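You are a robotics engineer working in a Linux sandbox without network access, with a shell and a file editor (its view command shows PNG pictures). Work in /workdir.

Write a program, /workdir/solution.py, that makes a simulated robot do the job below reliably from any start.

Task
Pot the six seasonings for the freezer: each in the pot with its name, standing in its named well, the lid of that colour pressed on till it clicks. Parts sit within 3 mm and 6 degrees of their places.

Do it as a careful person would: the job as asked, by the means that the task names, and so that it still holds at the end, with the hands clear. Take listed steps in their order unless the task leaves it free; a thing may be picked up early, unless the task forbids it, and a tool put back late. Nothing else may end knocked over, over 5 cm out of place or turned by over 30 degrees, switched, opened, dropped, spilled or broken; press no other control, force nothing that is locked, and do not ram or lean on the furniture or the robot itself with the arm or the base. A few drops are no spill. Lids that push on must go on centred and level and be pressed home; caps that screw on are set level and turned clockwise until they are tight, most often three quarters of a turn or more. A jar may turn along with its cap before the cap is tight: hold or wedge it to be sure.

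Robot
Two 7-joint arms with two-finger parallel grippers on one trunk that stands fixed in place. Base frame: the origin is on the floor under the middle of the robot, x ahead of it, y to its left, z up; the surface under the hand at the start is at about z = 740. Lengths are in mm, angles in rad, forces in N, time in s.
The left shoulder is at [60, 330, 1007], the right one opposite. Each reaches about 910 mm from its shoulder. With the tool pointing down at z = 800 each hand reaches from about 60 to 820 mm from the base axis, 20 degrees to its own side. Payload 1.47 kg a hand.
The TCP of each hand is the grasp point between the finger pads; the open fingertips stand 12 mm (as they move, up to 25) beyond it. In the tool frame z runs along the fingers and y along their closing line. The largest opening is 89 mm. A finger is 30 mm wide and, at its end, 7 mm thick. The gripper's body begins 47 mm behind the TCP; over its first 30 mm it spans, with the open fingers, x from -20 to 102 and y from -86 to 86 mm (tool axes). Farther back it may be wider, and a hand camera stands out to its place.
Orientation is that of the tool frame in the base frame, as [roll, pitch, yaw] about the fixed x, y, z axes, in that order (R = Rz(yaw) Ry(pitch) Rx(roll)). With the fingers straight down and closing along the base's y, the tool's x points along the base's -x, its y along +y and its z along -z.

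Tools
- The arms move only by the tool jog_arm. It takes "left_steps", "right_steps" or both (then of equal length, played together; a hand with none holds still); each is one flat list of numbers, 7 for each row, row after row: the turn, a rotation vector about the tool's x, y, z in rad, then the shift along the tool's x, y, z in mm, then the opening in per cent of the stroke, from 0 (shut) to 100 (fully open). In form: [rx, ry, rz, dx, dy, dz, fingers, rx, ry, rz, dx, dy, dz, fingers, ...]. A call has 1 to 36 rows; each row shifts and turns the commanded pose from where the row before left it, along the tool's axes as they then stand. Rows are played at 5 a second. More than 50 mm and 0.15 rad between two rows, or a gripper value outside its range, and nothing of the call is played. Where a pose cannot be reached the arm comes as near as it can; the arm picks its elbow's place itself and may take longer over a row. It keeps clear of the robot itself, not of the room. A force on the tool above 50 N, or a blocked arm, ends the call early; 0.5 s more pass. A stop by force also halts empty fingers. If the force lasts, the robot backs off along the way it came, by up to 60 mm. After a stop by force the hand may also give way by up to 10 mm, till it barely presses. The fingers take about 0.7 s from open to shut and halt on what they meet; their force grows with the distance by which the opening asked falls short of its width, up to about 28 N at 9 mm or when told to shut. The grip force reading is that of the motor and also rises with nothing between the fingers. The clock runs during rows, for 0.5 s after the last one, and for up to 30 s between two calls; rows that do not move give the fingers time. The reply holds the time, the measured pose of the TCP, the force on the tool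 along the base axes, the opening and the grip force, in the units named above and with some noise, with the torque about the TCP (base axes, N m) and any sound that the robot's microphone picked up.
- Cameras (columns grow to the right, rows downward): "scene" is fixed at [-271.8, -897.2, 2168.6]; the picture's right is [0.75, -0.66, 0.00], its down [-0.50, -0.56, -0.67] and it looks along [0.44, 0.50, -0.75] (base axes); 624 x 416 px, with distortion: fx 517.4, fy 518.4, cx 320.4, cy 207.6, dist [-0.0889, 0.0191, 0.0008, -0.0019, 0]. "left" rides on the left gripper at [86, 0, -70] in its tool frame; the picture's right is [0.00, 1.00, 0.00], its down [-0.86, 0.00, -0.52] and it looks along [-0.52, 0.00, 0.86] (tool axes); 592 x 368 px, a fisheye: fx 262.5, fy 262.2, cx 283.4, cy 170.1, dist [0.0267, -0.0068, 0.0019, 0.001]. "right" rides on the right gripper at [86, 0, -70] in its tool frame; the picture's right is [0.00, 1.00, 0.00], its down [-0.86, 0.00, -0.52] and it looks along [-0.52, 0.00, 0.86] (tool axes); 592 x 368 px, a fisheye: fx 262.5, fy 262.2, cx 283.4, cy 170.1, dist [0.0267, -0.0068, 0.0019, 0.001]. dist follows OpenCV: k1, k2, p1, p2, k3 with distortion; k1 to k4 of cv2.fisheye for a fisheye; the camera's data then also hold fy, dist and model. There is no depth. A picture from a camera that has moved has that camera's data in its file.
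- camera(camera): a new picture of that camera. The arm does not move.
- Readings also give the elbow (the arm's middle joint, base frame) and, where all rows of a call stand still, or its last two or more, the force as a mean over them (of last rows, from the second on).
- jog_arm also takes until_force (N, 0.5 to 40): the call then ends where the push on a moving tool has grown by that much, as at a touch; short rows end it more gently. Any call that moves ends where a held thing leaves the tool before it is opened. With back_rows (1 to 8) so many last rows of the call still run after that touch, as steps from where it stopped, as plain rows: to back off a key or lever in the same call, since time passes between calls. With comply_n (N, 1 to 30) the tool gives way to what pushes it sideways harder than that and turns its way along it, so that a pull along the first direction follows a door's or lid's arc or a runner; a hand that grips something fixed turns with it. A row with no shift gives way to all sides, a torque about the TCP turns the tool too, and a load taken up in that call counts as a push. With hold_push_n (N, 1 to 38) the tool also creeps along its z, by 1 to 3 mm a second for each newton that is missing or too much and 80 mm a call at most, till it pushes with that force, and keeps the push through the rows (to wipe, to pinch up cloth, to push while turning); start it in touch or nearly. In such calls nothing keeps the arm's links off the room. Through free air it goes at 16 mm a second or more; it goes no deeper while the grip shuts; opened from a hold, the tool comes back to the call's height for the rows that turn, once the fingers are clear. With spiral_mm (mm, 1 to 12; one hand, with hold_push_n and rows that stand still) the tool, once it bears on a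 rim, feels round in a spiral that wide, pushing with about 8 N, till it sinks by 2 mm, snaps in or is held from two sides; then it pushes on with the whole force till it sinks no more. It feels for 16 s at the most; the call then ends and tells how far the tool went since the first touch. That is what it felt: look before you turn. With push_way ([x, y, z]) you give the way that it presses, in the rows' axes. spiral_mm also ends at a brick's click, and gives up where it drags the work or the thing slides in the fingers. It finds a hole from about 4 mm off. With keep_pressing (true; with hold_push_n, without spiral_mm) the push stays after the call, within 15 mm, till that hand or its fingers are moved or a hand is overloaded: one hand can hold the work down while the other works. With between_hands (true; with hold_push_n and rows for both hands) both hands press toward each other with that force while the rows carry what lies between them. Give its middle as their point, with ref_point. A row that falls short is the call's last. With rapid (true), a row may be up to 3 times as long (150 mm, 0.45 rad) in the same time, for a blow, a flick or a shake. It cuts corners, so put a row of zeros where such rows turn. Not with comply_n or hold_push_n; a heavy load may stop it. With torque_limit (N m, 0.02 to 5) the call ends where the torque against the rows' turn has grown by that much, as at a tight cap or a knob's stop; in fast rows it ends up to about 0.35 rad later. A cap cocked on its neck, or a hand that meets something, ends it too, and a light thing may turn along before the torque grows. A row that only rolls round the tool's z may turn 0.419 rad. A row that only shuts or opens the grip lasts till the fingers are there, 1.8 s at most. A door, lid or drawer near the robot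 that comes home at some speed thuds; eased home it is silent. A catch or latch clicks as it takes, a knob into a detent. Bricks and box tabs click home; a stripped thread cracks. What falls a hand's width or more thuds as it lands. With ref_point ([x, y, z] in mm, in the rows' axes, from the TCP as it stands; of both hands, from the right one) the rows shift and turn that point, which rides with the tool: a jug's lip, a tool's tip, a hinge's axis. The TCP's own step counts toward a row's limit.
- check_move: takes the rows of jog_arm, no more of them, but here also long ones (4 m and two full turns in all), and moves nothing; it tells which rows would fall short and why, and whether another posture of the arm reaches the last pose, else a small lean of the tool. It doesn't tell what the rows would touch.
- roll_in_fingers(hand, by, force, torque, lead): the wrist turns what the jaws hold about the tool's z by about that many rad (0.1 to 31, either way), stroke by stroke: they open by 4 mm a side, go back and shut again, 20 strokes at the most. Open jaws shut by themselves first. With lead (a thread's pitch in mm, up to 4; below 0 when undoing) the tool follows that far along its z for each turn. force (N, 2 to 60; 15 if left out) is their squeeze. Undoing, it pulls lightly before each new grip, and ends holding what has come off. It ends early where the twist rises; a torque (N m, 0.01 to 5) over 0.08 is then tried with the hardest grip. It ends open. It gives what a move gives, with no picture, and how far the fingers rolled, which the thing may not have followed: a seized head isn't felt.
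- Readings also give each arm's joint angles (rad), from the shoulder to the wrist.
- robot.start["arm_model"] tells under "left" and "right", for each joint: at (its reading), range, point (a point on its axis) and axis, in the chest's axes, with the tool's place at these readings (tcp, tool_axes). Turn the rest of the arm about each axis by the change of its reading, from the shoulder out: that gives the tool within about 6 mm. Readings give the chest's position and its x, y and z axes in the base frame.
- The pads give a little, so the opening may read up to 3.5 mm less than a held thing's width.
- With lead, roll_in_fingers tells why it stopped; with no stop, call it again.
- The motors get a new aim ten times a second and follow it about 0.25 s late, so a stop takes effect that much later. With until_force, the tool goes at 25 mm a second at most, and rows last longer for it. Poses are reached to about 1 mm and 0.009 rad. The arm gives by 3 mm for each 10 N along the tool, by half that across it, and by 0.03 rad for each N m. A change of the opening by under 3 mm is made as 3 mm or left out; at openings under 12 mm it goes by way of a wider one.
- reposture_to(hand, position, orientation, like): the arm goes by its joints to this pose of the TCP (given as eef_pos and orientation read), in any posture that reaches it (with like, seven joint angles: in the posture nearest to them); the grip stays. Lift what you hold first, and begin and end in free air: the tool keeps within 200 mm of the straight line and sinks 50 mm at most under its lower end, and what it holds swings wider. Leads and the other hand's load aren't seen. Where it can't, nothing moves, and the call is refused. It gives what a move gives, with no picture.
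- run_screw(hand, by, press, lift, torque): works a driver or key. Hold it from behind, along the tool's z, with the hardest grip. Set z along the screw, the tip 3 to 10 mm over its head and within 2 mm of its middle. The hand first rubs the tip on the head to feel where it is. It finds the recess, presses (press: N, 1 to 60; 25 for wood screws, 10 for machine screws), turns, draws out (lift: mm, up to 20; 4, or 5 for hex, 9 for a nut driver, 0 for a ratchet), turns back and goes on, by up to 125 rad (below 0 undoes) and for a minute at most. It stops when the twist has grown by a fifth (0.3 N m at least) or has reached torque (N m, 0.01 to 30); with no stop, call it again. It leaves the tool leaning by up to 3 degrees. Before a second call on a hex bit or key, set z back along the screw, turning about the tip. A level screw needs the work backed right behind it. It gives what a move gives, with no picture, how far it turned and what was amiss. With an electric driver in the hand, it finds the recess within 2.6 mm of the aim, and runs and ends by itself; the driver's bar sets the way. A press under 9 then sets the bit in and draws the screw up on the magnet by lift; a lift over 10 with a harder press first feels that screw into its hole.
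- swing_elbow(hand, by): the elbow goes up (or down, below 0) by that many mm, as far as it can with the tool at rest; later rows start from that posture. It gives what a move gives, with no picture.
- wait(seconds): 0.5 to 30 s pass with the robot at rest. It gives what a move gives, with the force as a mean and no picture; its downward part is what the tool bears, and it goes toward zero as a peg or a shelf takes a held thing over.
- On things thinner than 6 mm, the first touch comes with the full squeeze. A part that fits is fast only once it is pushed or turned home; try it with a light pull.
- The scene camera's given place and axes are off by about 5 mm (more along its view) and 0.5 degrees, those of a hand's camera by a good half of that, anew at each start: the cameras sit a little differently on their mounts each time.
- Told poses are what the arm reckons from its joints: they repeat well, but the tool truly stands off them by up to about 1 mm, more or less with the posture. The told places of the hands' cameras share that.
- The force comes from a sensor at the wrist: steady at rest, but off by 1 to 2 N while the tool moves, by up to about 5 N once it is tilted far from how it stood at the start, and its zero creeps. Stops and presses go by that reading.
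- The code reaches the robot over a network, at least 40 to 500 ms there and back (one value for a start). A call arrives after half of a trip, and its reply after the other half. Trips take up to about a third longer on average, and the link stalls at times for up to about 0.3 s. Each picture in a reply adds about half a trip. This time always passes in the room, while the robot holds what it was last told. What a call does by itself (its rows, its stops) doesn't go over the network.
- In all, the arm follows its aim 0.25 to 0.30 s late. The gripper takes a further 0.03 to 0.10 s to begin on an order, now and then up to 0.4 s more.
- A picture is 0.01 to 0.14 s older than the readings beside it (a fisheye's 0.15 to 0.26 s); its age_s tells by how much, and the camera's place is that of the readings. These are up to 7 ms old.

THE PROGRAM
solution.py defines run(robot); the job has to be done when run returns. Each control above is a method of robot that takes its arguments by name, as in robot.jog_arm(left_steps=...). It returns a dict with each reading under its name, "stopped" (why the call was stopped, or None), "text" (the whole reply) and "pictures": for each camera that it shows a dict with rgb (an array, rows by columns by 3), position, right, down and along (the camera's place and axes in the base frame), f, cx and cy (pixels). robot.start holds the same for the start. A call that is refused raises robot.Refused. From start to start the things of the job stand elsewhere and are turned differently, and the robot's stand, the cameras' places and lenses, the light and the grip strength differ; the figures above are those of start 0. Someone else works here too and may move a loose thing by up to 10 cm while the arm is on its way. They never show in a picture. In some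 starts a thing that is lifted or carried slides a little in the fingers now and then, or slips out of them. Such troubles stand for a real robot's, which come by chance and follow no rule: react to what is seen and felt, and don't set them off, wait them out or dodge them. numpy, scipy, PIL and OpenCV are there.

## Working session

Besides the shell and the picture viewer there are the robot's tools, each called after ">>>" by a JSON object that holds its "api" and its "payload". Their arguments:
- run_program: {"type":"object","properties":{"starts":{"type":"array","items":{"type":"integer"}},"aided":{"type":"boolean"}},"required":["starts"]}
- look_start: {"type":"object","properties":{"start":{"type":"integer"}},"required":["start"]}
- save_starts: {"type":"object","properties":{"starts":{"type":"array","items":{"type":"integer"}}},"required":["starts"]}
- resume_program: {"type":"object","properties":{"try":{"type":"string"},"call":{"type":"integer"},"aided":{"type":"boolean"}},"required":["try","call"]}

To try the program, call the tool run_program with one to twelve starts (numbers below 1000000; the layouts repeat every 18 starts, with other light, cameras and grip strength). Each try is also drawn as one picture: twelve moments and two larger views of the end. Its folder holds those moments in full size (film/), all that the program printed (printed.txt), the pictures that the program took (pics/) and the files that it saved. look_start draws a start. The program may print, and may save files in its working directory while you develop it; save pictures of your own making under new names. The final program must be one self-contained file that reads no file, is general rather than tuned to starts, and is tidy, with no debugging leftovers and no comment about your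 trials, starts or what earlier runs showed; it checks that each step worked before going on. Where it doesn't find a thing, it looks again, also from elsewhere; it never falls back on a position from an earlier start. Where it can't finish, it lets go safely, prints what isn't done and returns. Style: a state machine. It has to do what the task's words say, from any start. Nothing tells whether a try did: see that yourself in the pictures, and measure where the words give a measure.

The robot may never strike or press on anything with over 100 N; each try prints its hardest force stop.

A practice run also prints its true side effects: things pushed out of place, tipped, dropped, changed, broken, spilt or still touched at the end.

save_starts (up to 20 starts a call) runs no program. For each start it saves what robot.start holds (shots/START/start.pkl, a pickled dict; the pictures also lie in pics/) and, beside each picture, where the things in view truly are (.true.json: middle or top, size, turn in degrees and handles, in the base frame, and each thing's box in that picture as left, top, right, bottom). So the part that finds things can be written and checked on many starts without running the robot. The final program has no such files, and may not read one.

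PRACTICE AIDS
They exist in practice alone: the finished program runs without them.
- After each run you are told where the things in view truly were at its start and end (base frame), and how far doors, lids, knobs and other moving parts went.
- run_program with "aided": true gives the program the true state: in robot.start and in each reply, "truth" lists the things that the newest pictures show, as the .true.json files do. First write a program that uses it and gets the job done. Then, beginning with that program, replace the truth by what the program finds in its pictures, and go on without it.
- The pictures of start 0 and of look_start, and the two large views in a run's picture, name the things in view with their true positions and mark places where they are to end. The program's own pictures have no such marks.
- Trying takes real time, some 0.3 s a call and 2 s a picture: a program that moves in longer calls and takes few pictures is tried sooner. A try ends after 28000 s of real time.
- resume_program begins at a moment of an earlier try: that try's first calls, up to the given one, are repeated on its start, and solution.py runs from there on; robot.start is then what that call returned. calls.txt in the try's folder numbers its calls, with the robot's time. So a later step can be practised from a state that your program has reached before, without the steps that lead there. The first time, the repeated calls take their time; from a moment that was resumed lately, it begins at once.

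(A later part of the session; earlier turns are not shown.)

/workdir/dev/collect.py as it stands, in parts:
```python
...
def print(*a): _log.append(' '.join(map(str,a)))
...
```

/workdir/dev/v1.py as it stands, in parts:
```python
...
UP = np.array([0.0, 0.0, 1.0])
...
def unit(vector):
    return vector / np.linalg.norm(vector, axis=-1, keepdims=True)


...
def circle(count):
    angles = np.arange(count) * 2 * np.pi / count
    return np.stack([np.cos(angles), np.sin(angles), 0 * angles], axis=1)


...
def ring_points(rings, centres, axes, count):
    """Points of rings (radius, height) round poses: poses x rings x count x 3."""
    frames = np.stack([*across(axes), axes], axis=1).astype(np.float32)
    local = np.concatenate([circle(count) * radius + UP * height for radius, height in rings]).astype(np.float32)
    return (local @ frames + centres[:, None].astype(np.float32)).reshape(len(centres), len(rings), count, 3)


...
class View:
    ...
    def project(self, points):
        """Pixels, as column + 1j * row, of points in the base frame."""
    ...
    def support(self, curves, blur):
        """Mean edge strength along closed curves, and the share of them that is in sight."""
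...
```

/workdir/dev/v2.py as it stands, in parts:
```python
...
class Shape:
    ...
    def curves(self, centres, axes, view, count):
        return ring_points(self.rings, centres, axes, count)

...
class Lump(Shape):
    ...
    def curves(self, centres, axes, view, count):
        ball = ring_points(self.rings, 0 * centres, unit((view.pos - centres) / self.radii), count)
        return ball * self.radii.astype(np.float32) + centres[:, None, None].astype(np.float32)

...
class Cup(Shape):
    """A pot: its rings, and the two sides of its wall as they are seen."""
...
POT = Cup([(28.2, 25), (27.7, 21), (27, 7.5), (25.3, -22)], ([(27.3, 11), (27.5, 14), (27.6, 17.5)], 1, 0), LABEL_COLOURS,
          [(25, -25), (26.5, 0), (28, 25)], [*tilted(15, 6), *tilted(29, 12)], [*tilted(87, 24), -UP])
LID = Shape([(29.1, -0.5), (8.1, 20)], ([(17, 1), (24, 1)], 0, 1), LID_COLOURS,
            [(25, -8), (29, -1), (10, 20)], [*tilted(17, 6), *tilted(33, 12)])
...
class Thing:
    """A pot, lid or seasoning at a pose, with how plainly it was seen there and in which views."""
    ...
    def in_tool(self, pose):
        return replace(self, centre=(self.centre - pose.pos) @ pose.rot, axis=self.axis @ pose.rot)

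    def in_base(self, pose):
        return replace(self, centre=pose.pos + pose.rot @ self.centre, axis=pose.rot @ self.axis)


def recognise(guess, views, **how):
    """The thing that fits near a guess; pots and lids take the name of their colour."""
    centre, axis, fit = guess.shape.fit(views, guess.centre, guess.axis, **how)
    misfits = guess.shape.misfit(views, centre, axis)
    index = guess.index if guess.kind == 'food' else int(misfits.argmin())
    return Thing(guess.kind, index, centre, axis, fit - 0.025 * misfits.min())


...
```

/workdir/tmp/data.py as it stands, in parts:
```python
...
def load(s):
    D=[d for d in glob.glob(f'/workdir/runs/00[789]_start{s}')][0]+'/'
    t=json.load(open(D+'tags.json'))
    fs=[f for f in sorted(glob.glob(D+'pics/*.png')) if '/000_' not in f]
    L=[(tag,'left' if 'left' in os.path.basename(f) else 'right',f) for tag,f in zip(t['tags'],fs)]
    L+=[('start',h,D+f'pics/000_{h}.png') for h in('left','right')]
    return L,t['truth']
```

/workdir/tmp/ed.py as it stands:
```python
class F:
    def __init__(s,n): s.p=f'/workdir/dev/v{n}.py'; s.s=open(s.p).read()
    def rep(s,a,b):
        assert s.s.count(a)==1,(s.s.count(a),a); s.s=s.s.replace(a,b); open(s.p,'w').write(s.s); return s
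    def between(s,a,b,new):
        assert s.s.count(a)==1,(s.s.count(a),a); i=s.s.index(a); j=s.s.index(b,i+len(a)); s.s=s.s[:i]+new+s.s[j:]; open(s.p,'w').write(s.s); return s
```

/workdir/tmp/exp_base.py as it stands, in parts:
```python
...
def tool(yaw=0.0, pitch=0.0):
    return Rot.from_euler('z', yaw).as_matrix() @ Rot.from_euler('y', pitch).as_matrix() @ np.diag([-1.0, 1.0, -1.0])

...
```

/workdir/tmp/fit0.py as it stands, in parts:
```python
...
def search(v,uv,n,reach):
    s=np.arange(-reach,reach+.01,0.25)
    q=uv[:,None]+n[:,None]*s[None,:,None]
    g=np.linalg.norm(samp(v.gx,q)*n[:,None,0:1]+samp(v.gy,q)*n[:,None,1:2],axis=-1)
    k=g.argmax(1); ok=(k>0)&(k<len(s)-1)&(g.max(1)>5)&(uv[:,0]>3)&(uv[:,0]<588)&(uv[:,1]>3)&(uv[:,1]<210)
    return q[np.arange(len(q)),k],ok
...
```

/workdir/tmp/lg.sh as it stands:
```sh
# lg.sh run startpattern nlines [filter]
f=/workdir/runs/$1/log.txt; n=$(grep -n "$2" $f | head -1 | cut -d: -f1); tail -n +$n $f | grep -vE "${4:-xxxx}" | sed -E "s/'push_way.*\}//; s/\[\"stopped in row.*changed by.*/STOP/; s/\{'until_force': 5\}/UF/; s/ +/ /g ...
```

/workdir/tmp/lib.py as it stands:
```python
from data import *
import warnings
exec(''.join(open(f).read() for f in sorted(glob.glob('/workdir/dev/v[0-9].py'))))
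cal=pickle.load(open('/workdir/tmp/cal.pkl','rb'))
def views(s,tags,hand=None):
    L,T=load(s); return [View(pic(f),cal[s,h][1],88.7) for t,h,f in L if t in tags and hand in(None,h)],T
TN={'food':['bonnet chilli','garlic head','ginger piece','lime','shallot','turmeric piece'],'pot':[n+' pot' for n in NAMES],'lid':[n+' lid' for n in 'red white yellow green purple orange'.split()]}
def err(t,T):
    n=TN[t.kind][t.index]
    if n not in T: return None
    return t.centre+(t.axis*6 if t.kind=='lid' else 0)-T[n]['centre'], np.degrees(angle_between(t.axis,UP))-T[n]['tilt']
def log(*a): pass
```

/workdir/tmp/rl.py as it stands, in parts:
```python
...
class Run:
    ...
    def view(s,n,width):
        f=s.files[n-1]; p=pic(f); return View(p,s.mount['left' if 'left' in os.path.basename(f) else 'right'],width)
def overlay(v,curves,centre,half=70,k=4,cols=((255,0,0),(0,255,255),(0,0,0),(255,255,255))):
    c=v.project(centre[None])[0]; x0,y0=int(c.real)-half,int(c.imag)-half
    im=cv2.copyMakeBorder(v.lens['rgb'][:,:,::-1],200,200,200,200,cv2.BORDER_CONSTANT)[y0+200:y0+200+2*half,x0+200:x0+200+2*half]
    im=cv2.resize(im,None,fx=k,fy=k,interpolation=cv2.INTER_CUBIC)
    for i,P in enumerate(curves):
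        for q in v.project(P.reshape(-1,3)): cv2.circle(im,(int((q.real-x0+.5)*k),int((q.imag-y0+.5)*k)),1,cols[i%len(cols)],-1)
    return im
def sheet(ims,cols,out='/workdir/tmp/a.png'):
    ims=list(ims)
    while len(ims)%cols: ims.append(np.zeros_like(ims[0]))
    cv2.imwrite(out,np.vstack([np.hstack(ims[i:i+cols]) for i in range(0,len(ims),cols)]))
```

```bash
cd /workdir && grep -B3 -A12 "held.*shallot pot" runs/011_start0/log.txt | head -24 | cut -c1-260; grep -B3 -A12 "held.*turmeric pot" runs/011_start7/log.txt | head -22 | cut -c1-330
```

```text
   jog left 10 {} [444.48  43.03 890.  ] err [-0.38 -0.23 -0.3 ] F [0.5, 0.3, -0.2] w 53.3 t 167.6 []
align shallot pot
   PIC 26 cpu 42
   held [ 0.32  0.   20.83] [ 0. -0. -1.] -> [-5.89  0.34 27.49] [ 0.08 -0.   -1.  ] shallot pot [449.4  45.4 863.3] tilt 5 q 0.29 <err [ 5.4  2.4 -5.7] tilt 2> [46. 63. 56. 55.  5. 52.]
   rack [491.38  44.2    1.97] 0.76
   jog left 2 {} [441.09  41.34 885.  ] err [-0.09  0.06  0.9 ] F [0.6, 0.0, 0.1] w 53.3 t 169.6 []
lower shallot pot
   jog left 12 {'until_force': 5} [441.09  41.34 813.89] err [ 0.01 -0.14 14.31] F [0.9, 0.4, 0.3] w 53.3 t 173.0 ["stopped in row 7 (left hand): the force on the tool changed by as much as was asked; the commanded pose now lies on the row's line, as far along
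   touched True high 7.3
!! it came down on an edge
recover shallot pot
   jog left 3 {} [441.1  41.2 890. ] err [0.1 0.5 0. ] F [0.6, 0.2, 0.1] w 53.3 t 174.3 []
carry shallot pot
   plan 0.0 True [441.09  41.34 820.89] [-0.08 -0.02 -1.  ] 0.91
   jog left 2 {} [441.09  41.34 890.  ] err [ 0.01  0.36 -0.1 ] F [0.5, 0.1, -0.2] w 53.3 t 175.6 []
align shallot pot
   PIC 27 cpu 42
   held [-5.89  0.34 27.49] [ 0.08 -0.   -1.  ] -> [-5.65  0.26 27.41] [ 0.08 -0.   -1.  ] shallot pot [443.6  43.5 863.4] tilt 0 q 0.24 <err [ 4.6  1.5 -5.6] tilt 6> [52. 65. 60. 59.  7. 56.]
   rack [491.16  43.94   1.93] 0.78
   jog left 2 {} [440.99  41.23 885.  ] err [ 0.11  0.37 -0.6 ] F [0.4, 0.2, 0.0] w 53.3 t 177.6 []
lower shallot pot
   jog left 12 {'until_force': 5} [440.99  41.23 813.78] err [-0.09  0.37 14.12] F [0.8, 0.3, 0.3] w 53.3 t 180.9 ["stopped in row 6 (left hand): the force on the tool changed by as much as was asked; the commanded pose now lies on the row's line, as far along
   touched True high 7.1
!! it came down on an edge
   jog left 17 {} [473.62 -94.37 890.  ] err [ 0.68 -0.73 -1.3 ] F [0.2, 0.1, -0.5] w 52.8 t 224.4 []
align turmeric pot
   PIC 29 cpu 58
   held [-0.53  0.   21.4 ] [ 0. -0. -1.] -> [-2.03  0.87 23.86] [ 0.02 -0.   -1.  ] turmeric pot [472.8 -93.6 865.9] tilt 0 q 0.41 <err [-1.2  1.4 -1.1] tilt 1> [ 22. 158.  33. 187. 268.   1.]
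   rack [516.67  -4.2    2.52] 0.68
   jog left 2 {} [474.44 -95.81 885.  ] err [0.26 0.71 0.7 ] F [0.3, 0.1, -0.5] w 52.8 t 227.3 []
lower turmeric pot
   jog left 12 {'until_force': 5} [474.44 -95.81 809.89] err [ 1.06  0.81 16.01] F [0.4, 1.7, -0.2] w 52.8 t 231.1 ["stopped in row 7 (left hand): the force on the tool changed by as much as was asked; the commanded pose now lies on the row's line, as far along as the tool got"]
   touched True high 9.0
!! it came down on an edge
recover turmeric pot
   jog left 3 {} [475.5 -95.  890. ] err [-1.1 -1.2 -0.4] F [0.4, 0.0, -0.3] w 52.8 t 232.5 []
carry turmeric pot
   plan 0.0 True [474.44 -95.81 816.89] [ 0.   -0.02 -1.  ] 2.37
   jog left 2 {} [474.44 -95.81 890.  ] err [-0.24 -0.19 -0.7 ] F [0.4, 0.2, -0.3] w 52.8 t 234.4 []
align turmeric pot
   PIC 30 cpu 59
   held [-2.03  0.87 23.86] [ 0.02 -0.   -1.  ] -> [-2.66  0.91 24.41] [ 0.02 -0.   -1.  ] turmeric pot [472.8 -94.3 865.7] tilt 0 q 0.40 <err [-1.2  1.7 -2.3] tilt 2> [ 22. 157.  33. 187. 268.   1.]
   rack [517.12  -4.57   2.43] 0.68
   jog left 2 {} [474.81 -96.58 885.  ] err [-0.41  0.58  0.  ] F [0.3, 0.3, -0.4] w 52.8 t 237.2 []
lower turmeric pot
   jog left 12 {'until_force': 5} [474.81 -96.58 810.47] err [ 0.79  1.38 15.53] F [0.4, 1.3, 0.1] w 52.8 t 240.9 ["stopped in row 7 (left hand): the force on the tool changed by as much as was asked; the commanded pose now lies on the row's line, as far along as the tool got"]
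```

```bash
cd /workdir/tmp && cat > t_hold.py <<'E'
from rl import *
ims=[]
for run,n,w,c in (('011_start0',26,53.3,[0.3,0,20.8]),('011_start7',29,52.8,[-0.5,0,21.4])):
    R=Run(run); v=R.view(n,w)
    t=Thing('pot',0,np.array(c,float),-UP).in_base(v.tool)
    im=cv2.resize(v.lens['rgb'][:,:,::-1],None,fx=2,fy=2,interpolation=cv2.INTER_CUBIC)
    P=POT.curves(t.centre[None],t.axis[None],v,40)
    for q in v.project(P.reshape(-1,3)): cv2.circle(im,(int((q.real+.5)*2),int((q.imag+.5)*2)),1,(255,0,0),-1)
    ims.append(im)
sheet(ims,1)
E
python t_hold.py
```

```text
(no output)
```

View /workdir/tmp/a.png

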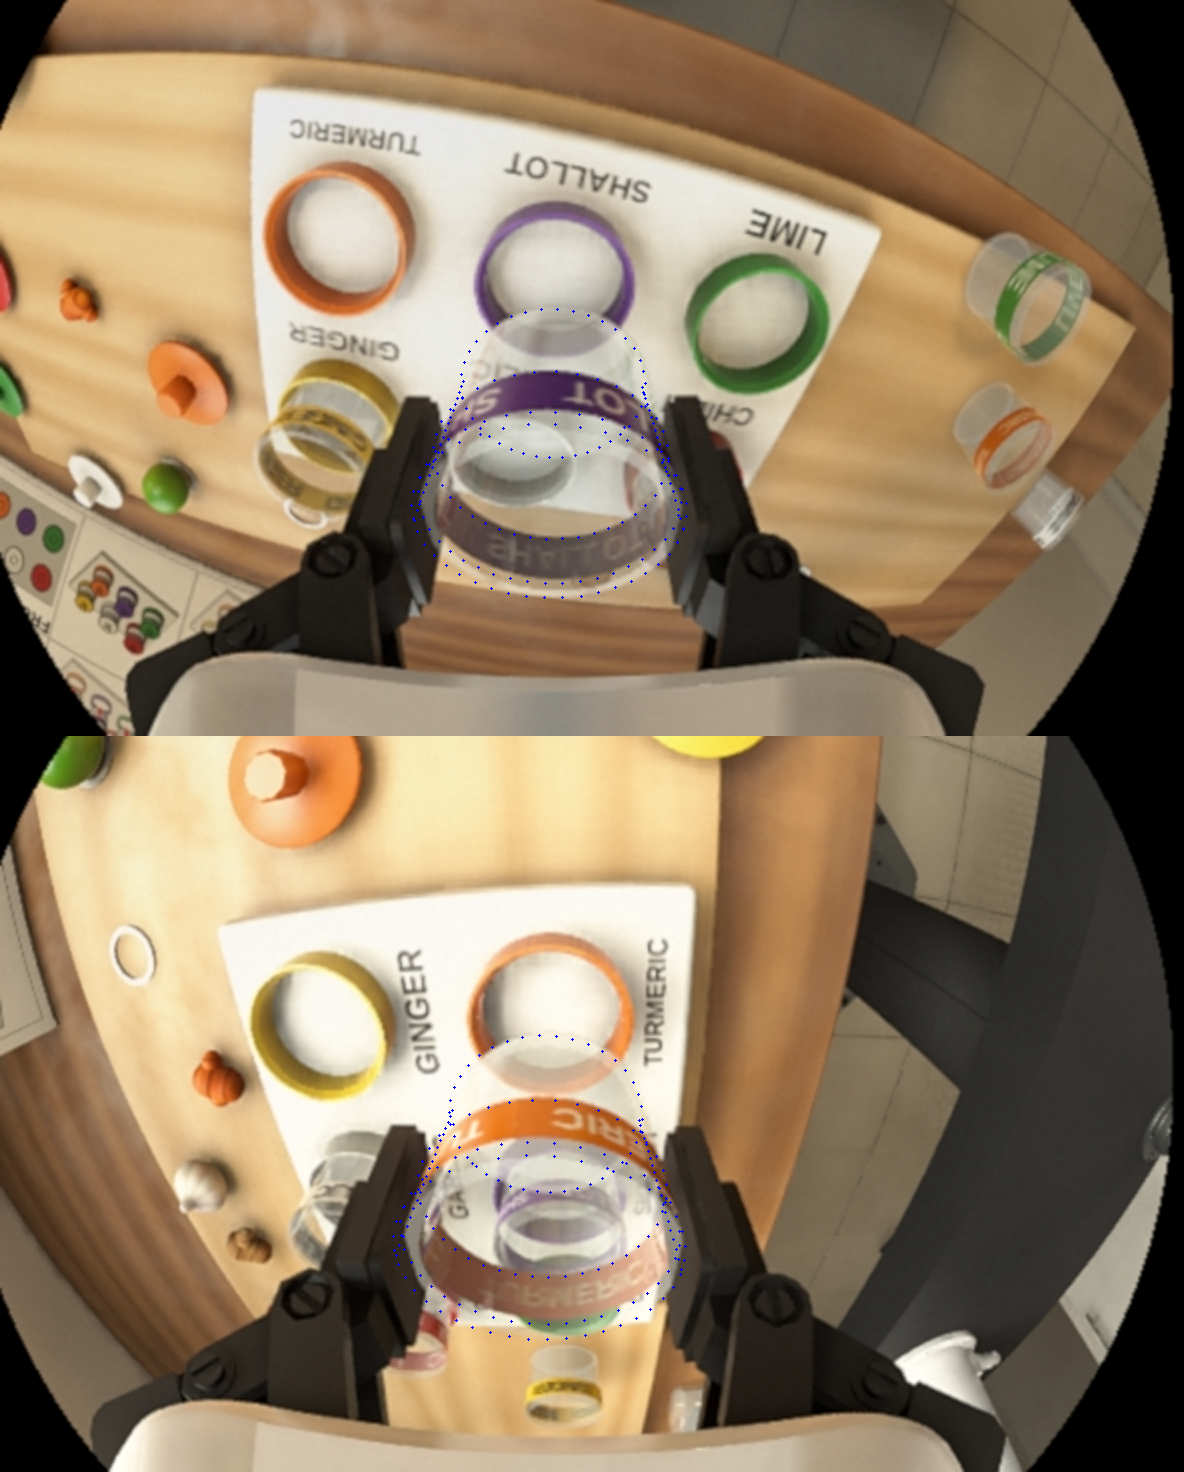

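```bash
cd /workdir && cat tmp/data.py; python - <<'E'
import json,glob
for s in (0,4,7,10):
    f=glob.glob(f'/workdir/shots/{s}/pics/*scene.true.json') or glob.glob(f'/workdir/shots/{s}/**/*.true.json',recursive=True)
    T=json.load(open(f[0]))
    T=T if isinstance(T,list) else T.get('things',T)
    print(s,[ (t['name'],t.get('centre') or t.get('top'),t.get('turn')) for t in T if not any(k in t['name'] for k in ('pot','lid'))])
E
for s in 0 4 7 10; do echo == $s; grep -E "^   (scene|mount)" runs/011_start$s/log.txt | cut -c1-200;  grep -E "^   rack" runs/011_start$s/log.txt | tr -d '\n' | sed 's/rack//g; s/  */ /g'; echo; done
```

```text
import sys,glob,json,os,pickle,time
sys.path.insert(0,'/workdir/dev')
import numpy as np,cv2
np.set_printoptions(precision=2,suppress=True,linewidth=200)
def pic(f):
    j=json.load(open(f[:-4]+'.json')); j['rgb']=cv2.imread(f)[:,:,::-1].copy(); j['file']=f; return j
def load(s):
    D=[d for d in glob.glob(f'/workdir/runs/00[789]_start{s}')][0]+'/'
    t=json.load(open(D+'tags.json'))
    fs=[f for f in sorted(glob.glob(D+'pics/*.png')) if '/000_' not in f]
    L=[(tag,'left' if 'left' in os.path.basename(f) else 'right',f) for tag,f in zip(t['tags'],fs)]
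    L+=[('start',h,D+f'pics/000_{h}.png') for h in('left','right')]
    return L,t['truth']
0 [('cold rack', [486.0, 43.0, 768.0], None), ('garlic head', [693.0, -41.0, 769.0], None), ('ginger piece', [650.0, 120.0, 761.0], None), ('bonnet chilli', [693.0, 255.0, 766.0], None), ('shallot', [651.0, 197.0, 768.0], None), ('turmeric piece', [528.0, -232.0, 760.0], None), ('lime', [660.0, -184.0, 769.0], None)]
4 [('cold rack', [438.0, -72.0, 768.0], None), ('garlic head', [581.0, -129.0, 769.0], None), ('ginger piece', [602.0, -1.0, 761.0], None), ('bonnet chilli', [590.0, 292.0, 766.0], None), ('shallot', [606.0, 78.0, 768.0], None), ('turmeric piece', [573.0, 190.0, 760.0], None), ('lime', [608.0, -303.0, 769.0], None)]
7 [('cold rack', [513.0, -4.0, 768.0], None), ('garlic head', [688.0, 18.0, 769.0], None), ('ginger piece', [677.0, 74.0, 761.0], None), ('bonnet chilli', [690.0, 210.0, 766.0], None), ('shallot', [677.0, 152.0, 768.0], None), ('turmeric piece', [646.0, -53.0, 760.0], None), ('lime', [690.0, -229.0, 769.0], None)]
10 [('cold rack', [540.0, 91.0, 768.0], None), ('garlic head', [678.0, -53.0, 769.0], None), ('ginger piece', [706.0, 157.0, 761.0], None), ('bonnet chilli', [722.0, 285.0, 767.0], None), ('shallot', [713.0, 236.0, 768.0], None), ('turmeric piece', [745.0, 35.0, 760.0], None), ('lime', [703.0, -145.0, 769.0], None)]
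== 0
   mount [ 3.59  0.63 -1.99 -3.35  1.73  2.65] 0.8572634301188923 Flat(x=np.float64(490.98849418425596), y=np.float64(44.513813184183306), yaw=np.float64(0.03402627696421606))
   mount [ 0.54 -3.96  1.11 -2.53 -5.78  0.18] 0.8529466087182396 Flat(x=np.float64(491.7039245602473), y=np.float64(42.72660659500705), yaw=np.float64(0.03161024142464458))
   scene Flat(x=np.float64(491.7039245602473), y=np.float64(42.72660659500705), yaw=np.float64(0.03161024142464458)) Flat(x=np.float64(540.6339857597252), y=np.float64(45.30590552766711), yaw=np.float
 [491.11 43.55 1.89] 0.76 [491.15 44.44 1.82] 0.76 [491.38 44.2 1.97] 0.76 [491.16 43.94 1.93] 0.78 [491.05 44.3 1.93] 0.78 [491.09 44.17 1.94] 0.79 [491.09 44.32 2.02] 0.76 [491. 44.27 1.96] 0.78 [491.26 44.01 1.96] 0.77 [491.07 44.6 1.8 ] 0.77 [491.27 44.83 1.82] 0.71 [490.41 44.48 1.77] 0.71 [490.56 42.96 1.89] 0.75 [490.68 44.14 1.89] 0.7 [491.22 44.96 1.78] 0.64 [491.63 42.58 1.79] 0.65 [491.08 42.51 1.88] 0.7 [491.64 42.35 1.82] 0.68 [491.43 42.17 1.62] 0.61 [491.73 42.86 1.74] 0.6 [491.39 43.07 1.75] 0.51 [490.9 43.67 1.82] 0.7
== 4
   mount [ 2.69 -3.72  5.47  2.6  -5.91  4.06] 0.8722865519781633 Flat(x=np.float64(444.3035396593094), y=np.float64(-72.04062930472121), yaw=np.float64(0.013482985316111874))
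   mount [ 0.23 -1.92 -2.15 -1.1   0.32 -2.05] 0.8646654078397454 Flat(x=np.float64(443.569011750555), y=np.float64(-71.07586942842997), yaw=np.float64(0.01607734634783099))
   scene Flat(x=np.float64(443.569011750555), y=np.float64(-71.07586942842997), yaw=np.float64(0.01607734634783099)) Flat(x=np.float64(494.5658133488392), y=np.float64(-70.70936889324702), yaw=np.floa
 [444.13 -72.45 0.62] 0.82 [444.18 -72.21 0.79] 0.76 [444.02 -72.26 0.76] 0.79 [443.74 -72.55 0.8 ] 0.76 [444.33 -72.29 0.84] 0.7 [444.91 -73.08 0.62] 0.67 [444.55 -72.28 1. ] 0.65 [444.38 -72.65 1.02] 0.67 [443.05 -71.23 0.93] 0.69 [443.46 -71.23 0.83] 0.67 [444.03 -72.72 0.62] 0.7 [443.81 -71.97 1.09] 0.65 [443.42 -71.55 0.96] 0.58 [442.83 -71.56 0.86] 0.61 [443.64 -71.41 1.06] 0.55 [442.92 -71.61 0.6 ] 0.54 [444.06 -71.34 0.84] 0.58 [443.68 -71.37 0.84] 0.58
== 7
   mount [ 4.95  2.6   5.35 -5.4   4.07 -0.85] 0.8520932986977978 Flat(x=np.float64(516.7890576564464), y=np.float64(-4.024589263468964), yaw=np.float64(0.04010454385459216))
   mount [ 1.88  1.88 -5.91 -4.04 -1.42  1.56] 0.8676809903327116 Flat(x=np.float64(516.988686242351), y=np.float64(-3.6229873077572123), yaw=np.float64(0.04365903101300335))
   scene Flat(x=np.float64(516.988686242351), y=np.float64(-3.6229873077572123), yaw=np.float64(0.04365903101300335)) Flat(x=np.float64(567.96869889557), y=np.float64(-2.7069801730851566), yaw=np.floa
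 [517.79 -3.22 2.34] 0.79 [516.24 -3.42 2.15] 0.74 [517.02 -4.11 2.32] 0.73 [516.67 -4.2 2.52] 0.68 [517.12 -4.57 2.43] 0.68 [516.72 -4.56 2.37] 0.68 [516.75 -4.51 2.48] 0.68 [516.75 -4.39 2.36] 0.68 [517.1 -4.62 2.53] 0.68 [516.92 -4.13 2.33] 0.69 [517.54 -4.68 2.07] 0.66 [517.61 -4.76 2.57] 0.7 [516.89 -3.65 2.65] 0.81 [517.21 -4.13 2.49] 0.78 [517.19 -3.72 2.38] 0.71 [517.09 -4.88 2.28] 0.62 [517.12 -3.98 2.12] 0.62 [517.03 -3.9 2.42] 0.72 [517.03 -3.58 2.45] 0.62 [516.91 -3.64 2.59] 0.75 [517.53 -3.81 2.79] 0.64 [517.87 -3.28 2.44] 0.56 [518.82 -3.22 3.03] 0.52
== 10
   mount [ 0.09  0.17  3.41  0.11 -1.81 -3.96] 0.8471540622901912 Flat(x=np.float64(544.6839488257498), y=np.float64(92.20338485174648), yaw=np.float64(-0.012724703604444864))
   mount [ 1.09 -0.16 -8.21 -2.09  0.65 -3.4 ] 0.8944355065629908 Flat(x=np.float64(543.7288434459613), y=np.float64(90.5370105920238), yaw=np.float64(-0.01042064840505088))
   scene Flat(x=np.float64(543.7288434459613), y=np.float64(90.5370105920238), yaw=np.float64(-0.01042064840505088)) Flat(x=np.float64(594.7256450442455), y=np.float64(90.17051005684085), yaw=np.float
 [544.81 92.34 -0.6 ] 0.78 [544.49 92.5 -0.75] 0.81 [545.06 92.04 -0.68] 0.64 [544.02 92.41 -0.69] 0.8 [544.6 91.96 -0.73] 0.73 [544.2 91.75 -0.72] 0.7 [544.71 91.95 -0.65] 0.63 [544.44 91.55 -0.75] 0.65 [543.7 91.29 -0.46] 0.73 [542.8 91.07 -0.68] 0.66 [544.3 91.75 -0.76] 0.64 [544.15 91.96 -0.75] 0.58 [543.48 90.29 -0.63] 0.67 [542.68 91.03 -0.59] 0.73 [543.6 91.43 -0.43] 0.71 [544.82 91.09 -0.61] 0.62 [543.27 90.04 -0.64] 0.61 [545.43 91.5 -0.77] 0.51
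```

```bash
cd /workdir/tmp && cat > t_hold.py <<'E'
from rl import *
def holds(run,kind):
    R=Run(run); out=[]; n=w=None
    for l in R.log:
        if l.startswith('   PIC'): n=int(l.split()[1])
        m=re.search(r' w ([\d.]+) t ',l)
        if m: w=float(m.group(1))
        if l.startswith('align'): name=l[6:]
        if l.startswith('   held') and name.endswith(kind):
            a=[np.array(x.split(),float) for x in re.findall(r'\[(.*?)\]',l)]
            out.append((R,n,w,name,a[0],a[1],a[2],a[3]))
    return out
if __name__=='__main__':
    ims=[]
    for run in ('011_start0','011_start7','011_start4','011_start10'):
        seen=set()
        for R,n,w,name,c,a,c2,a2 in holds(run,'pot'):
            if (name,round(a[0],1)) in seen or abs(c[0]+5.7)<.4: continue
            seen.add((name,round(a[0],1)))
            v=R.view(n,w)
            t=Thing('pot',0,c,unit(a)).in_base(v.tool)
            P=POT.curves(t.centre[None],t.axis[None],v,40)
            ims.append(overlay(v,[P],Thing('pot',0,np.array([0,0,15.]),-UP).in_base(v.tool).centre,80,2))
    sheet(ims[:25],5)
E
python t_hold.py
```

```text
(no output)
```

View /workdir/tmp/a.png

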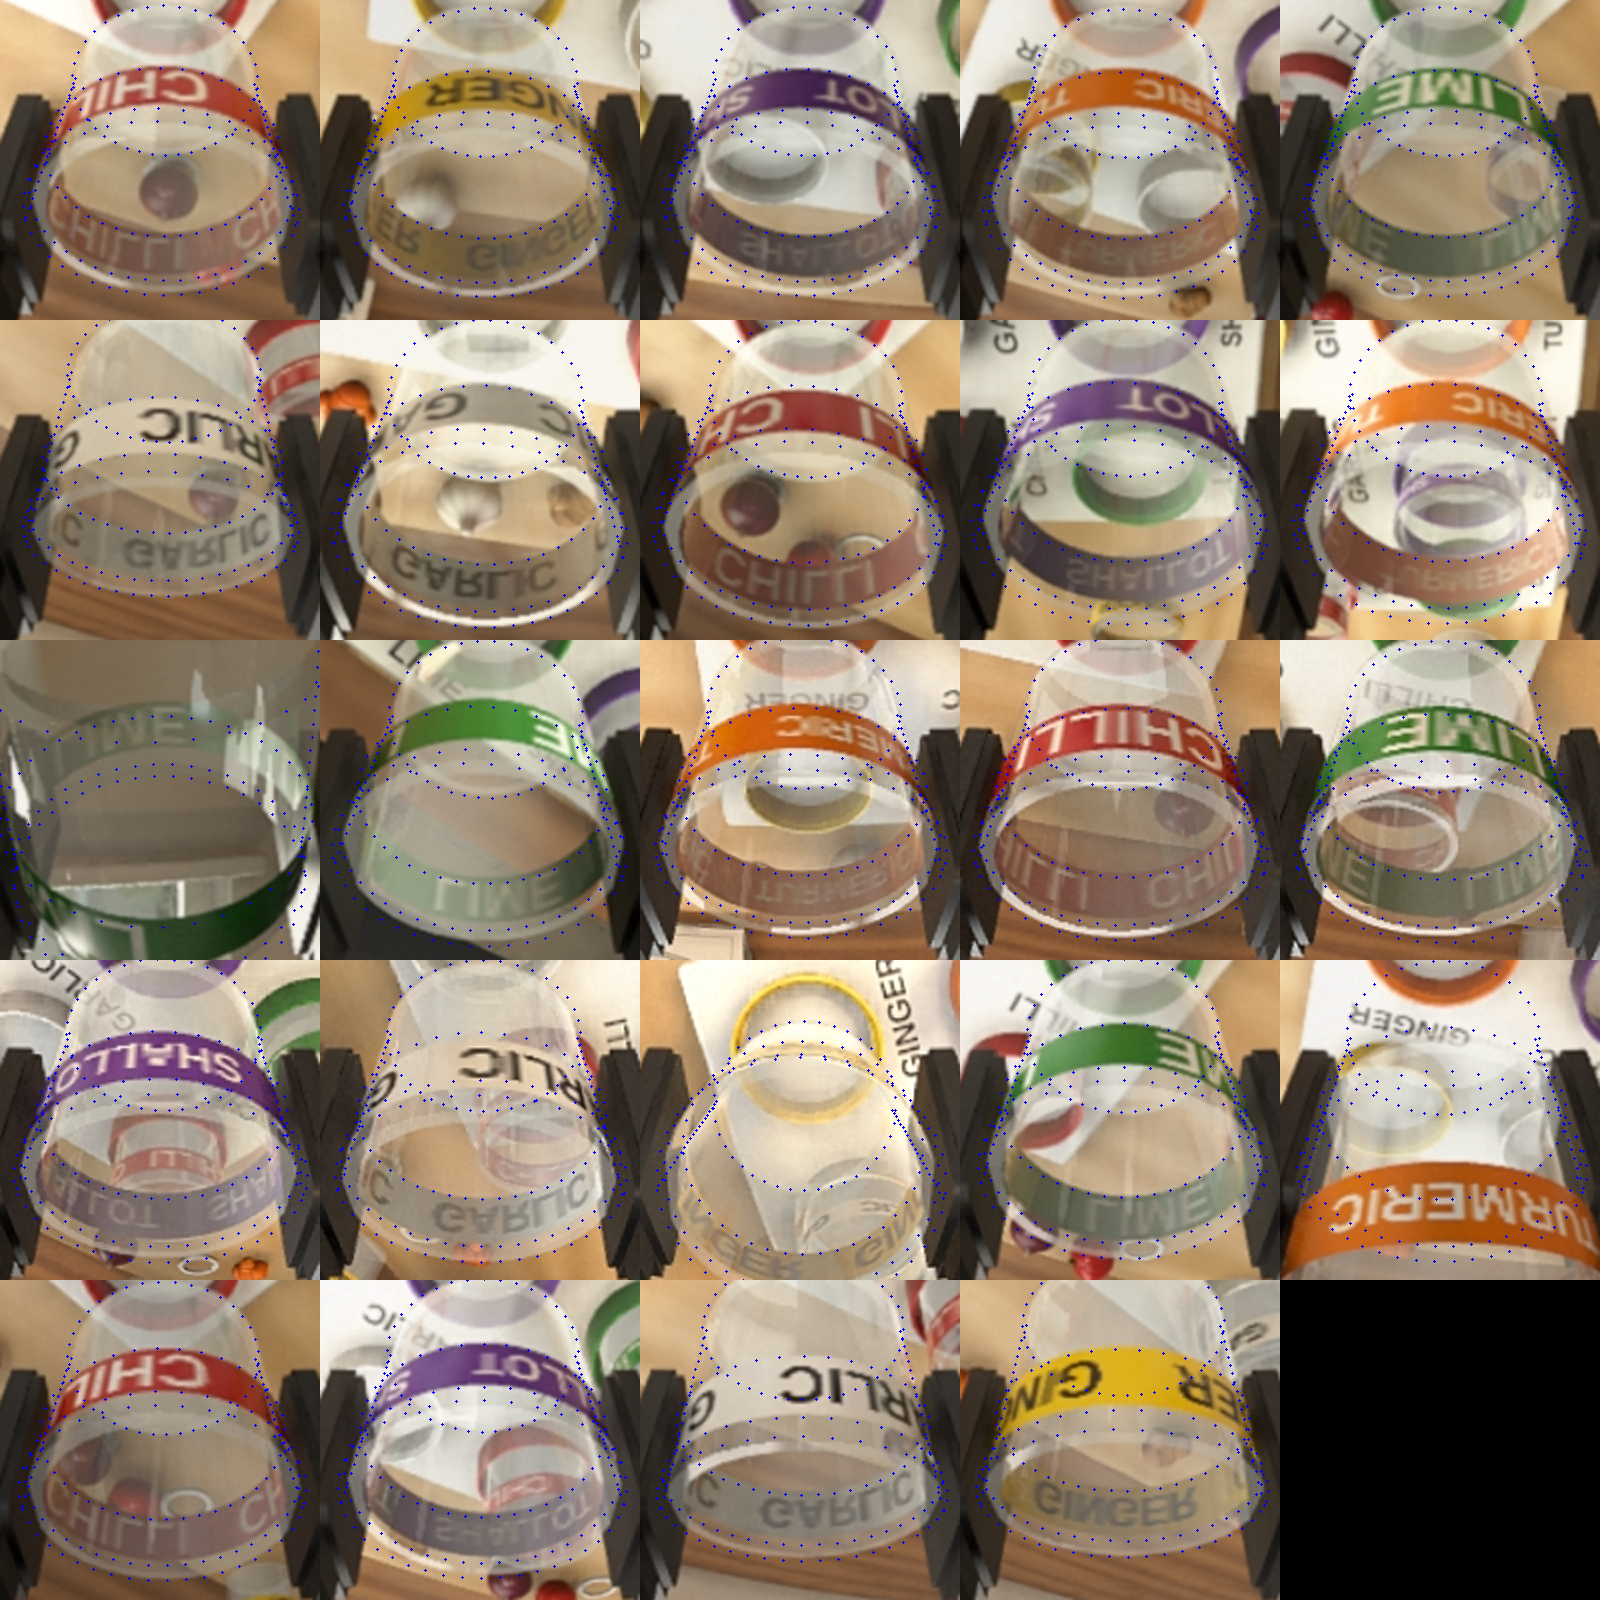

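```bash
cd /workdir && bash tmp/lg.sh 011_start10 'approach turmeric pot' 34; grep -E "turmeric pot \[" runs/011_start10/log.txt | head -3
```

```text
approach turmeric pot
 plan left 0.0 True [437.44 401.05 797.03] [ 0. 0.02 -1. ] 0.86
 jog left 9 {} [437.42 399.58 872.02] err [-0.82 -0.58 -0.52] F [0.2, -0.1, 0.2] w 73.8 t 131.1 []
 PIC 22 cpu 40
 alone turmeric pot [437.5 401. 777.8] tilt 1 q 0.64 <err [-0.5 0. 0.8] tilt 0> joint turmeric pot [437.7 401.5 776.9] tilt 1 q 0.69 <err [-0.3 0.5 -0.1] tilt 0>
grasp turmeric pot
 plan left 0.0 True [437.51 401.13 796.89] [ 0.01 0.02 -1. ] 0.86
 jog left 2 {} [436.86 399.82 871.87] err [-0.56 0.08 0.43] F [0.1, -0.2, 0.2] w 73.8 t 133.2 []
 jog left 10 UF [437.51 401.13 796.89] err [-0.21 0.07 0.11] F [0.1, 0.0, 0.3] w 73.8 t 137.6 []
 jog left 2 {} [437.3 401.2 797. ] err [0. 0. 0.4] F [0.1, -0.1, 0.5] w 52.8 t 139.7 []
carry turmeric pot
 plan 0.0 True [496.86 4.83 813.51] [ 0. 0. -1.] 0.9
 jog left 14 {} [496.86 4.83 890. ] err [ 0.54 -0.43 0.4 ] F [0.1, -0.1, 0.0] w 50.8 t 143.7 []
align turmeric pot
 PIC 23 cpu 41
 held [ 0.01 -0. 20.51] [-0. 0. -1.] -> [ 0.17 -0.57 11.55] [ 0.23 0. -0.97] garlic pot [496.7 4.6 879.6] tilt 13 q 0.00 <err [ 3.7 -531.4 106.6] tilt 26> [52. 5. 45. 38. 33. 49.]
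 rack [544.49 92.5 -0.75] 0.81
 jog left 2 {} [496.31 5.11 885. ] err [0.59 0.09 0.1 ] F [0.1, -0.1, 0.0] w 50.8 t 145.7 []
lower turmeric pot
 jog left 13 UF [496.31 5.11 806.51] err [0.99 0.49 0.29] F [0.2, -0.3, 0.7] w 50.8 t 150.5 []
 touched False high -6.7
release turmeric pot
 jog left 2 {} [497.3 5.6 806.8] err [0. 0. 0.] F [0.2, -0.1, 0.5] w 66.1 t 151.8 []
 jog left 3 {} [497.3 5.6 890. ] err [-0.1 -0.4 0.1] F [0.1, -0.1, 0.4] w 66.1 t 153.1 []
verify turmeric pot
 PIC 24 cpu 42
 verify turmeric pot [496. 5.1 791.9] tilt 2 q 0.61 <err [-0. 1.1 -1.1] tilt 0> [-0.37 -0.06 -1.08] [99. 99. 99. 99. 99. 99.]
choose turmeric pot
approach chilli pot
 plan left 0.1 True [594.23 349.88 796.95] [ 0.01 0.02 -1. ] 1.01
 jog left 11 {} [593.82 348.37 871.93] err [-0.42 0.23 0.17] F [0.2, -0.1, 0.4] w 73.8 t 157.7 []
 PIC 25 cpu 43
 alone chilli pot [594.8 349.7 777.4] tilt 1 q 0.59 <err [-0.2 0.7 0.4] tilt 0> joint chilli pot [594.6 349.8 777.3] tilt 1 q 0.64 <err [-0.4 0.8 0.3] tilt 0>
grasp chilli pot
    turmeric pot [437.4 401.4 777. ] tilt 1 q 0.59 <err [-0.6  0.4  0. ] tilt 0>
   alone turmeric pot [437.5 401.  777.8] tilt 1 q 0.64 <err [-0.5  0.   0.8] tilt 0> joint turmeric pot [437.7 401.5 776.9] tilt 1 q 0.69 <err [-0.3  0.5 -0.1] tilt 0>
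   verify turmeric pot [496.    5.1 791.9] tilt 2 q 0.61 <err [-0.   1.1 -1.1] tilt 0> [-0.37 -0.06 -1.08] [99. 99. 99. 99. 99. 99.]
```

```bash
cd /workdir/tmp && cat > t_x.py <<'E'
from rl import *
R=Run('011_start10'); v=R.view(23,50.8)
best=[]
x,y,z=v.tool.rot.T
for dx in (-10,0,10,20):
  for dz in (-10,0,10,20):
    for p in (-.3,0,.3):
        g=Thing('pot',5,np.array([dx,0,dz*1.]),unit(np.array([p,0,-1.]))).in_base(v.tool)
        play = [[*(0.4 * y), 0, 0, 0], [*(4 * x), 0, 0, 0], [*(4 * z), 0, 0, 0], [0, 0, 0, *(0.1 * np.cross(y, g.axis))]]
        s=recognise(g,[v],play=play,blurs=(5,)*4+(2.5,)*5+POT.blurs,count=40); t=s.in_tool(v.tool); best.append((s.quality,s.index,t.centre,t.axis,s))
best.sort(key=lambda b:-b[0])
for b in best[:6]: print(b[:4])
t=best[0][4]
im=cv2.resize(v.lens['rgb'][:,:,::-1],None,fx=2,fy=2,interpolation=cv2.INTER_CUBIC)
P=POT.curves(t.centre[None],t.axis[None],v,40)
for q in v.project(P.reshape(-1,3)): cv2.circle(im,(int((q.real+.5)*2),int((q.imag+.5)*2)),1,(255,0,0),-1)
sheet([im],1)
E
python t_x.py
```

```text
(np.float64(0.31915819516076205), 5, array([-19.8 ,   0.32,  11.12]), array([-0.17,  0.  , -0.99]))
(np.float64(0.3172622641613038), 5, array([-19.22,   0.37,  10.2 ]), array([-0.16,  0.  , -0.99]))
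(np.float64(0.3120765518364035), 5, array([-19.95,   0.32,  11.27]), array([-0.17,  0.  , -0.99]))
(np.float64(0.3111058703233294), 5, array([-19.2 ,   0.37,  10.18]), array([-0.16,  0.  , -0.99]))
(np.float64(0.2797426498801291), 5, array([-4.8 ,  0.31, -1.86]), array([-0.18,  0.  , -0.98]))
(np.float64(0.2776819401515569), 5, array([-4.8 ,  0.31, -1.86]), array([-0.18,  0.  , -0.98]))
```

View /workdir/tmp/a.png

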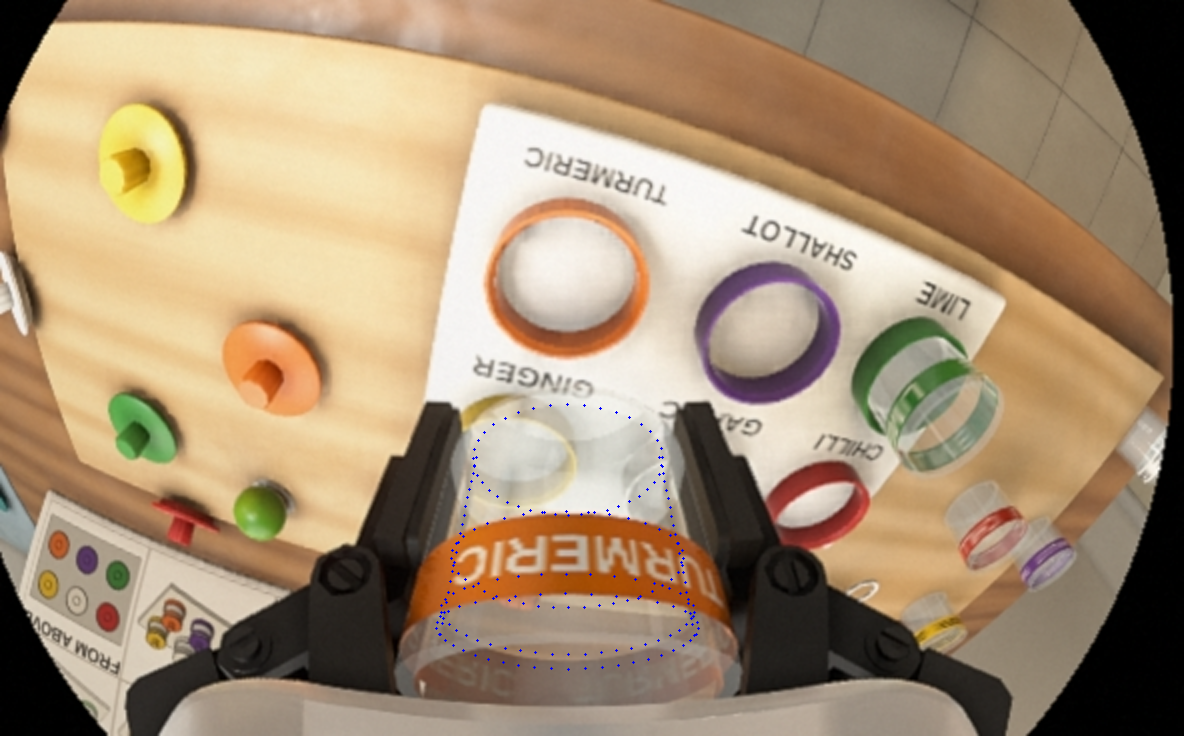

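```bash
cd /workdir/tmp && cat > t_ring.py <<'E'
from t_hold import *
D=[]
for run in ('011_start0','011_start7','011_start4','011_start10'):
    seen=set()
    for R,n,w,name,c,a,c2,a2 in holds(run,'pot'):
        if (name,round(a[0],1)) in seen or abs(c[0]+5.7)<.4 or w<51.5 or abs(a[0])>.3: continue
        seen.add((name,round(a[0],1)))
        v=R.view(n,w); c=c+[0,c2[1],0]
        D.append((v,Thing('pot',0,c,unit(a)).in_base(v.tool)))
print(len(D))
rs=np.arange(22,30.1,.25); hs=np.arange(-28,28.1,.25)
M=np.zeros((len(rs),len(hs)))
for v,t in D:
    P=ring_points([(r,h) for r in rs for h in hs],t.centre[None],t.axis[None],60)[0][:,None]
    s,seen=v.support(P,0); M+=(s/(seen+.05)).reshape(M.shape)/len(D)
from scipy.ndimage import maximum_filter
for i,j in zip(*np.where((M==maximum_filter(M,5))&(M>.15))): print(rs[i],hs[j],M[i,j].round(2))
cv2.imwrite('a.png',cv2.resize(cv2.applyColorMap((M.clip(0,.6)/.6*255).astype(np.uint8),cv2.COLORMAP_JET),None,fx=5,fy=5,interpolation=cv2.INTER_NEAREST))
E
python t_ring.py
```

```text
21
22.0 11.0 0.46
23.0 9.75 0.42
23.0 22.5 0.43
23.25 -19.75 0.15
24.5 15.25 0.26
25.0 -22.0 0.28
25.0 21.0 0.43
25.25 26.0 0.59
26.75 6.5 0.77
27.25 19.5 0.68
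27.25 24.75 0.56
28.0 27.75 0.19
30.0 23.0 0.67
```

View /workdir/tmp/a.png

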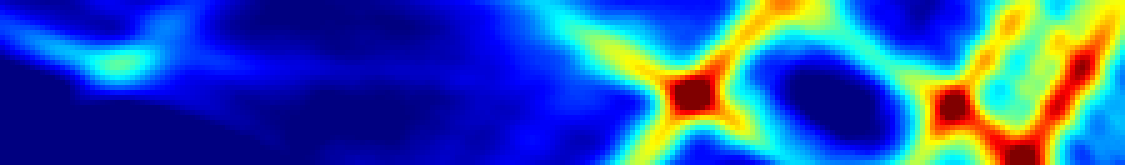

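```bash
cd /workdir/tmp && python - <<'E'
from ed import F
F(2).rep("POT = Cup([(28.2, 25), (27.7, 21), (27, 7.5), (25.3, -22)], ([(27.3, 11), (27.5, 14), (27.6, 17.5)], 1, 0)","POT = Cup([(27.4, 24.8), (27.25, 19.5), (26.75, 6.5), (25, -22)], ([(26.9, 10), (27, 13), (27.1, 16)], 1, 0)")
F(2).rep("[(25, -25), (26.5, 0), (28, 25)]","[(25, -25), (26.3, 0), (27.6, 25)]")
F(1).rep("(27.7, 46.0), (27.0, 32.5)]","(27.25, 44.5), (26.75, 31.5)]")
E
cat > t_ring2.py <<'E'
from t_hold import *
D=[]
for run in ('011_start0','011_start7','011_start4','011_start10'):
    for R,n,w,name,c,a,c2,a2 in holds(run,'lid'):
        v=R.view(n,w); c=c+[0,c2[1],0]
        print(run,name,w,c,a,c2,a2)
        D.append((v,Thing('lid',0,c,unit(a)).in_base(v.tool)))
print(len(D))
rs=np.arange(4,32.1,.25); hs=np.arange(-12,24.1,.25)
M=np.zeros((len(rs),len(hs)))
for v,t in D:
    P=ring_points([(r,h) for r in rs for h in hs],t.centre[None],t.axis[None],60)[0][:,None]
    s,seen=v.support(P,0); M+=(s/(seen+.05)).reshape(M.shape)/len(D)
from scipy.ndimage import maximum_filter
for i,j in zip(*np.where((M==maximum_filter(M,5))&(M>.2))): print(rs[i],hs[j],M[i,j].round(2))
sheet([overlay(v,[LID.curves(t.centre[None],t.axis[None],v,40)],Thing('pot',0,np.array([0,0,15.]),-UP).in_base(v.tool).centre,80,2) for v,t in D[:25]],5)
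E
python t_ring2.py
```

```text
011_start0 turmeric lid 19.3 [-0.3  -0.   28.44] [ 0.  0. -1.] [-0.3  -0.   28.44] [ 0. -0. -1.]
011_start0 lime lid 19.6 [-0.51  0.75 28.41] [-0. -0. -1.] [-0.16  0.75 26.98] [ 0.05  0.   -1.  ]
011_start0 garlic lid 19.3 [ 0.07 -0.   27.88] [ 0.  0. -1.] [ 0.07 -0.   27.88] [ 0.  0. -1.]
011_start0 chilli lid 19.6 [-0.05 -0.   27.9 ] [ 0.  0. -1.] [-0.05 -0.   27.9 ] [ 0.  0. -1.]
011_start0 ginger lid 19.6 [-0.96  0.06 30.16] [ 0.14  0.   -0.99] [ 1.25  0.06 29.98] [ 0.14 -0.   -0.99]
011_start7 garlic lid 19.5 [-0.74  0.26 28.4 ] [-0.  0. -1.] [ 0.89  0.26 27.87] [ 0.01 -0.   -1.  ]
011_start7 ginger lid 18.7 [-0.11  0.33 27.53] [ 0.01 -0.   -1.  ] [ 0.66  0.33 28.11] [ 0.01 -0.   -1.  ]
011_start7 shallot lid 19.5 [-0.53  0.21 27.87] [ 0.  0. -1.] [ 0.51  0.21 27.31] [ 0.02 -0.   -1.  ]
011_start7 lime lid 19.2 [-0.86  0.   27.93] [ 0. -0. -1.] [ 0.24  0.   27.73] [ 0.  0. -1.]
011_start7 chilli lid 18.7 [ 0.81  0.12 27.45] [-0.  0. -1.] [-0.64  0.12 29.79] [ 0.02 -0.   -1.  ]
011_start7 chilli lid 19.5 [-0.64  0.27 29.79] [ 0.02 -0.   -1.  ] [ 4.64  0.15 27.03] [-0.17 -0.   -0.99]
011_start4 lime lid 19.2 [ 0.1  -0.44 27.06] [-0. -0. -1.] [ 0.32 -0.44 26.55] [ 0.04  0.   -1.  ]
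011_start4 turmeric lid 19.2 [ 0.06  0.   27.81] [-0.  0. -1.] [ 0.06 -0.   27.8 ] [-0.  0. -1.]
011_start4 chilli lid 18.7 [ 0.18 -0.42 28.03] [-0. -0. -1.] [ 0.03 -0.42 27.41] [ 0. -0. -1.]
011_start4 ginger lid 19.7 [ 0.16 -0.21 27.92] [ 0.  0. -1.] [ 1.72 -0.21 27.76] [-0.01 -0.   -1.  ]
011_start4 garlic lid 19.7 [ 0.39 -0.   27.18] [-0.  0. -1.] [ 0.39 -0.   27.18] [-0.  0. -1.]
011_start4 shallot lid 19.2 [ 1.64 -0.   31.4 ] [-0.28  0.   -0.96] [ 1.64 -0.   31.4 ] [-0.28  0.   -0.96]
011_start4 shallot lid 19.2 [ 0.49 -0.32 28.22] [-0. -0. -1.] [-0.33 -0.32 29.47] [-0.02  0.   -1.  ]
011_start10 ginger lid 19.2 [ 0.49  0.55 27.53] [-0. -0. -1.] [ 0.98  0.55 27.28] [ 0.03  0.   -1.  ]
011_start10 turmeric lid 19.6 [-0.57  0.35 26.99] [ 0. -0. -1.] [-0.24  0.35 25.78] [ 0.03  0.   -1.  ]
011_start10 shallot lid 19.2 [ 0.35  0.76 27.18] [-0. -0. -1.] [ 1.46  0.76 27.35] [-0.01  0.   -1.  ]
011_start10 lime lid 19.6 [ 0.53  0.34 27.46] [ 0.01 -0.   -1.  ] [ 0.79  0.34 27.96] [ 0.02  0.   -1.  ]
011_start10 garlic lid 19.2 [-1.28  0.24 29.57] [ 0.14  0.   -0.99] [-1.62  0.24 29.11] [ 0.19 -0.   -0.98]
011_start10 chilli lid 19.6 [-6.59  0.42 33.59] [ 0.54 -0.   -0.84] [-5.71  0.42 33.46] [ 0.56  0.   -0.83]
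011_start10 chilli lid 19.6 [ 0.32  0.19 27.42] [-0.  0. -1.] [-0.36  0.19 28.52] [-0. -0. -1.]
25
8.25 19.5 0.72
11.0 22.5 0.34
14.25 13.75 0.31
17.0 11.5 0.39
19.0 9.5 0.37
29.25 -1.0 0.81
```

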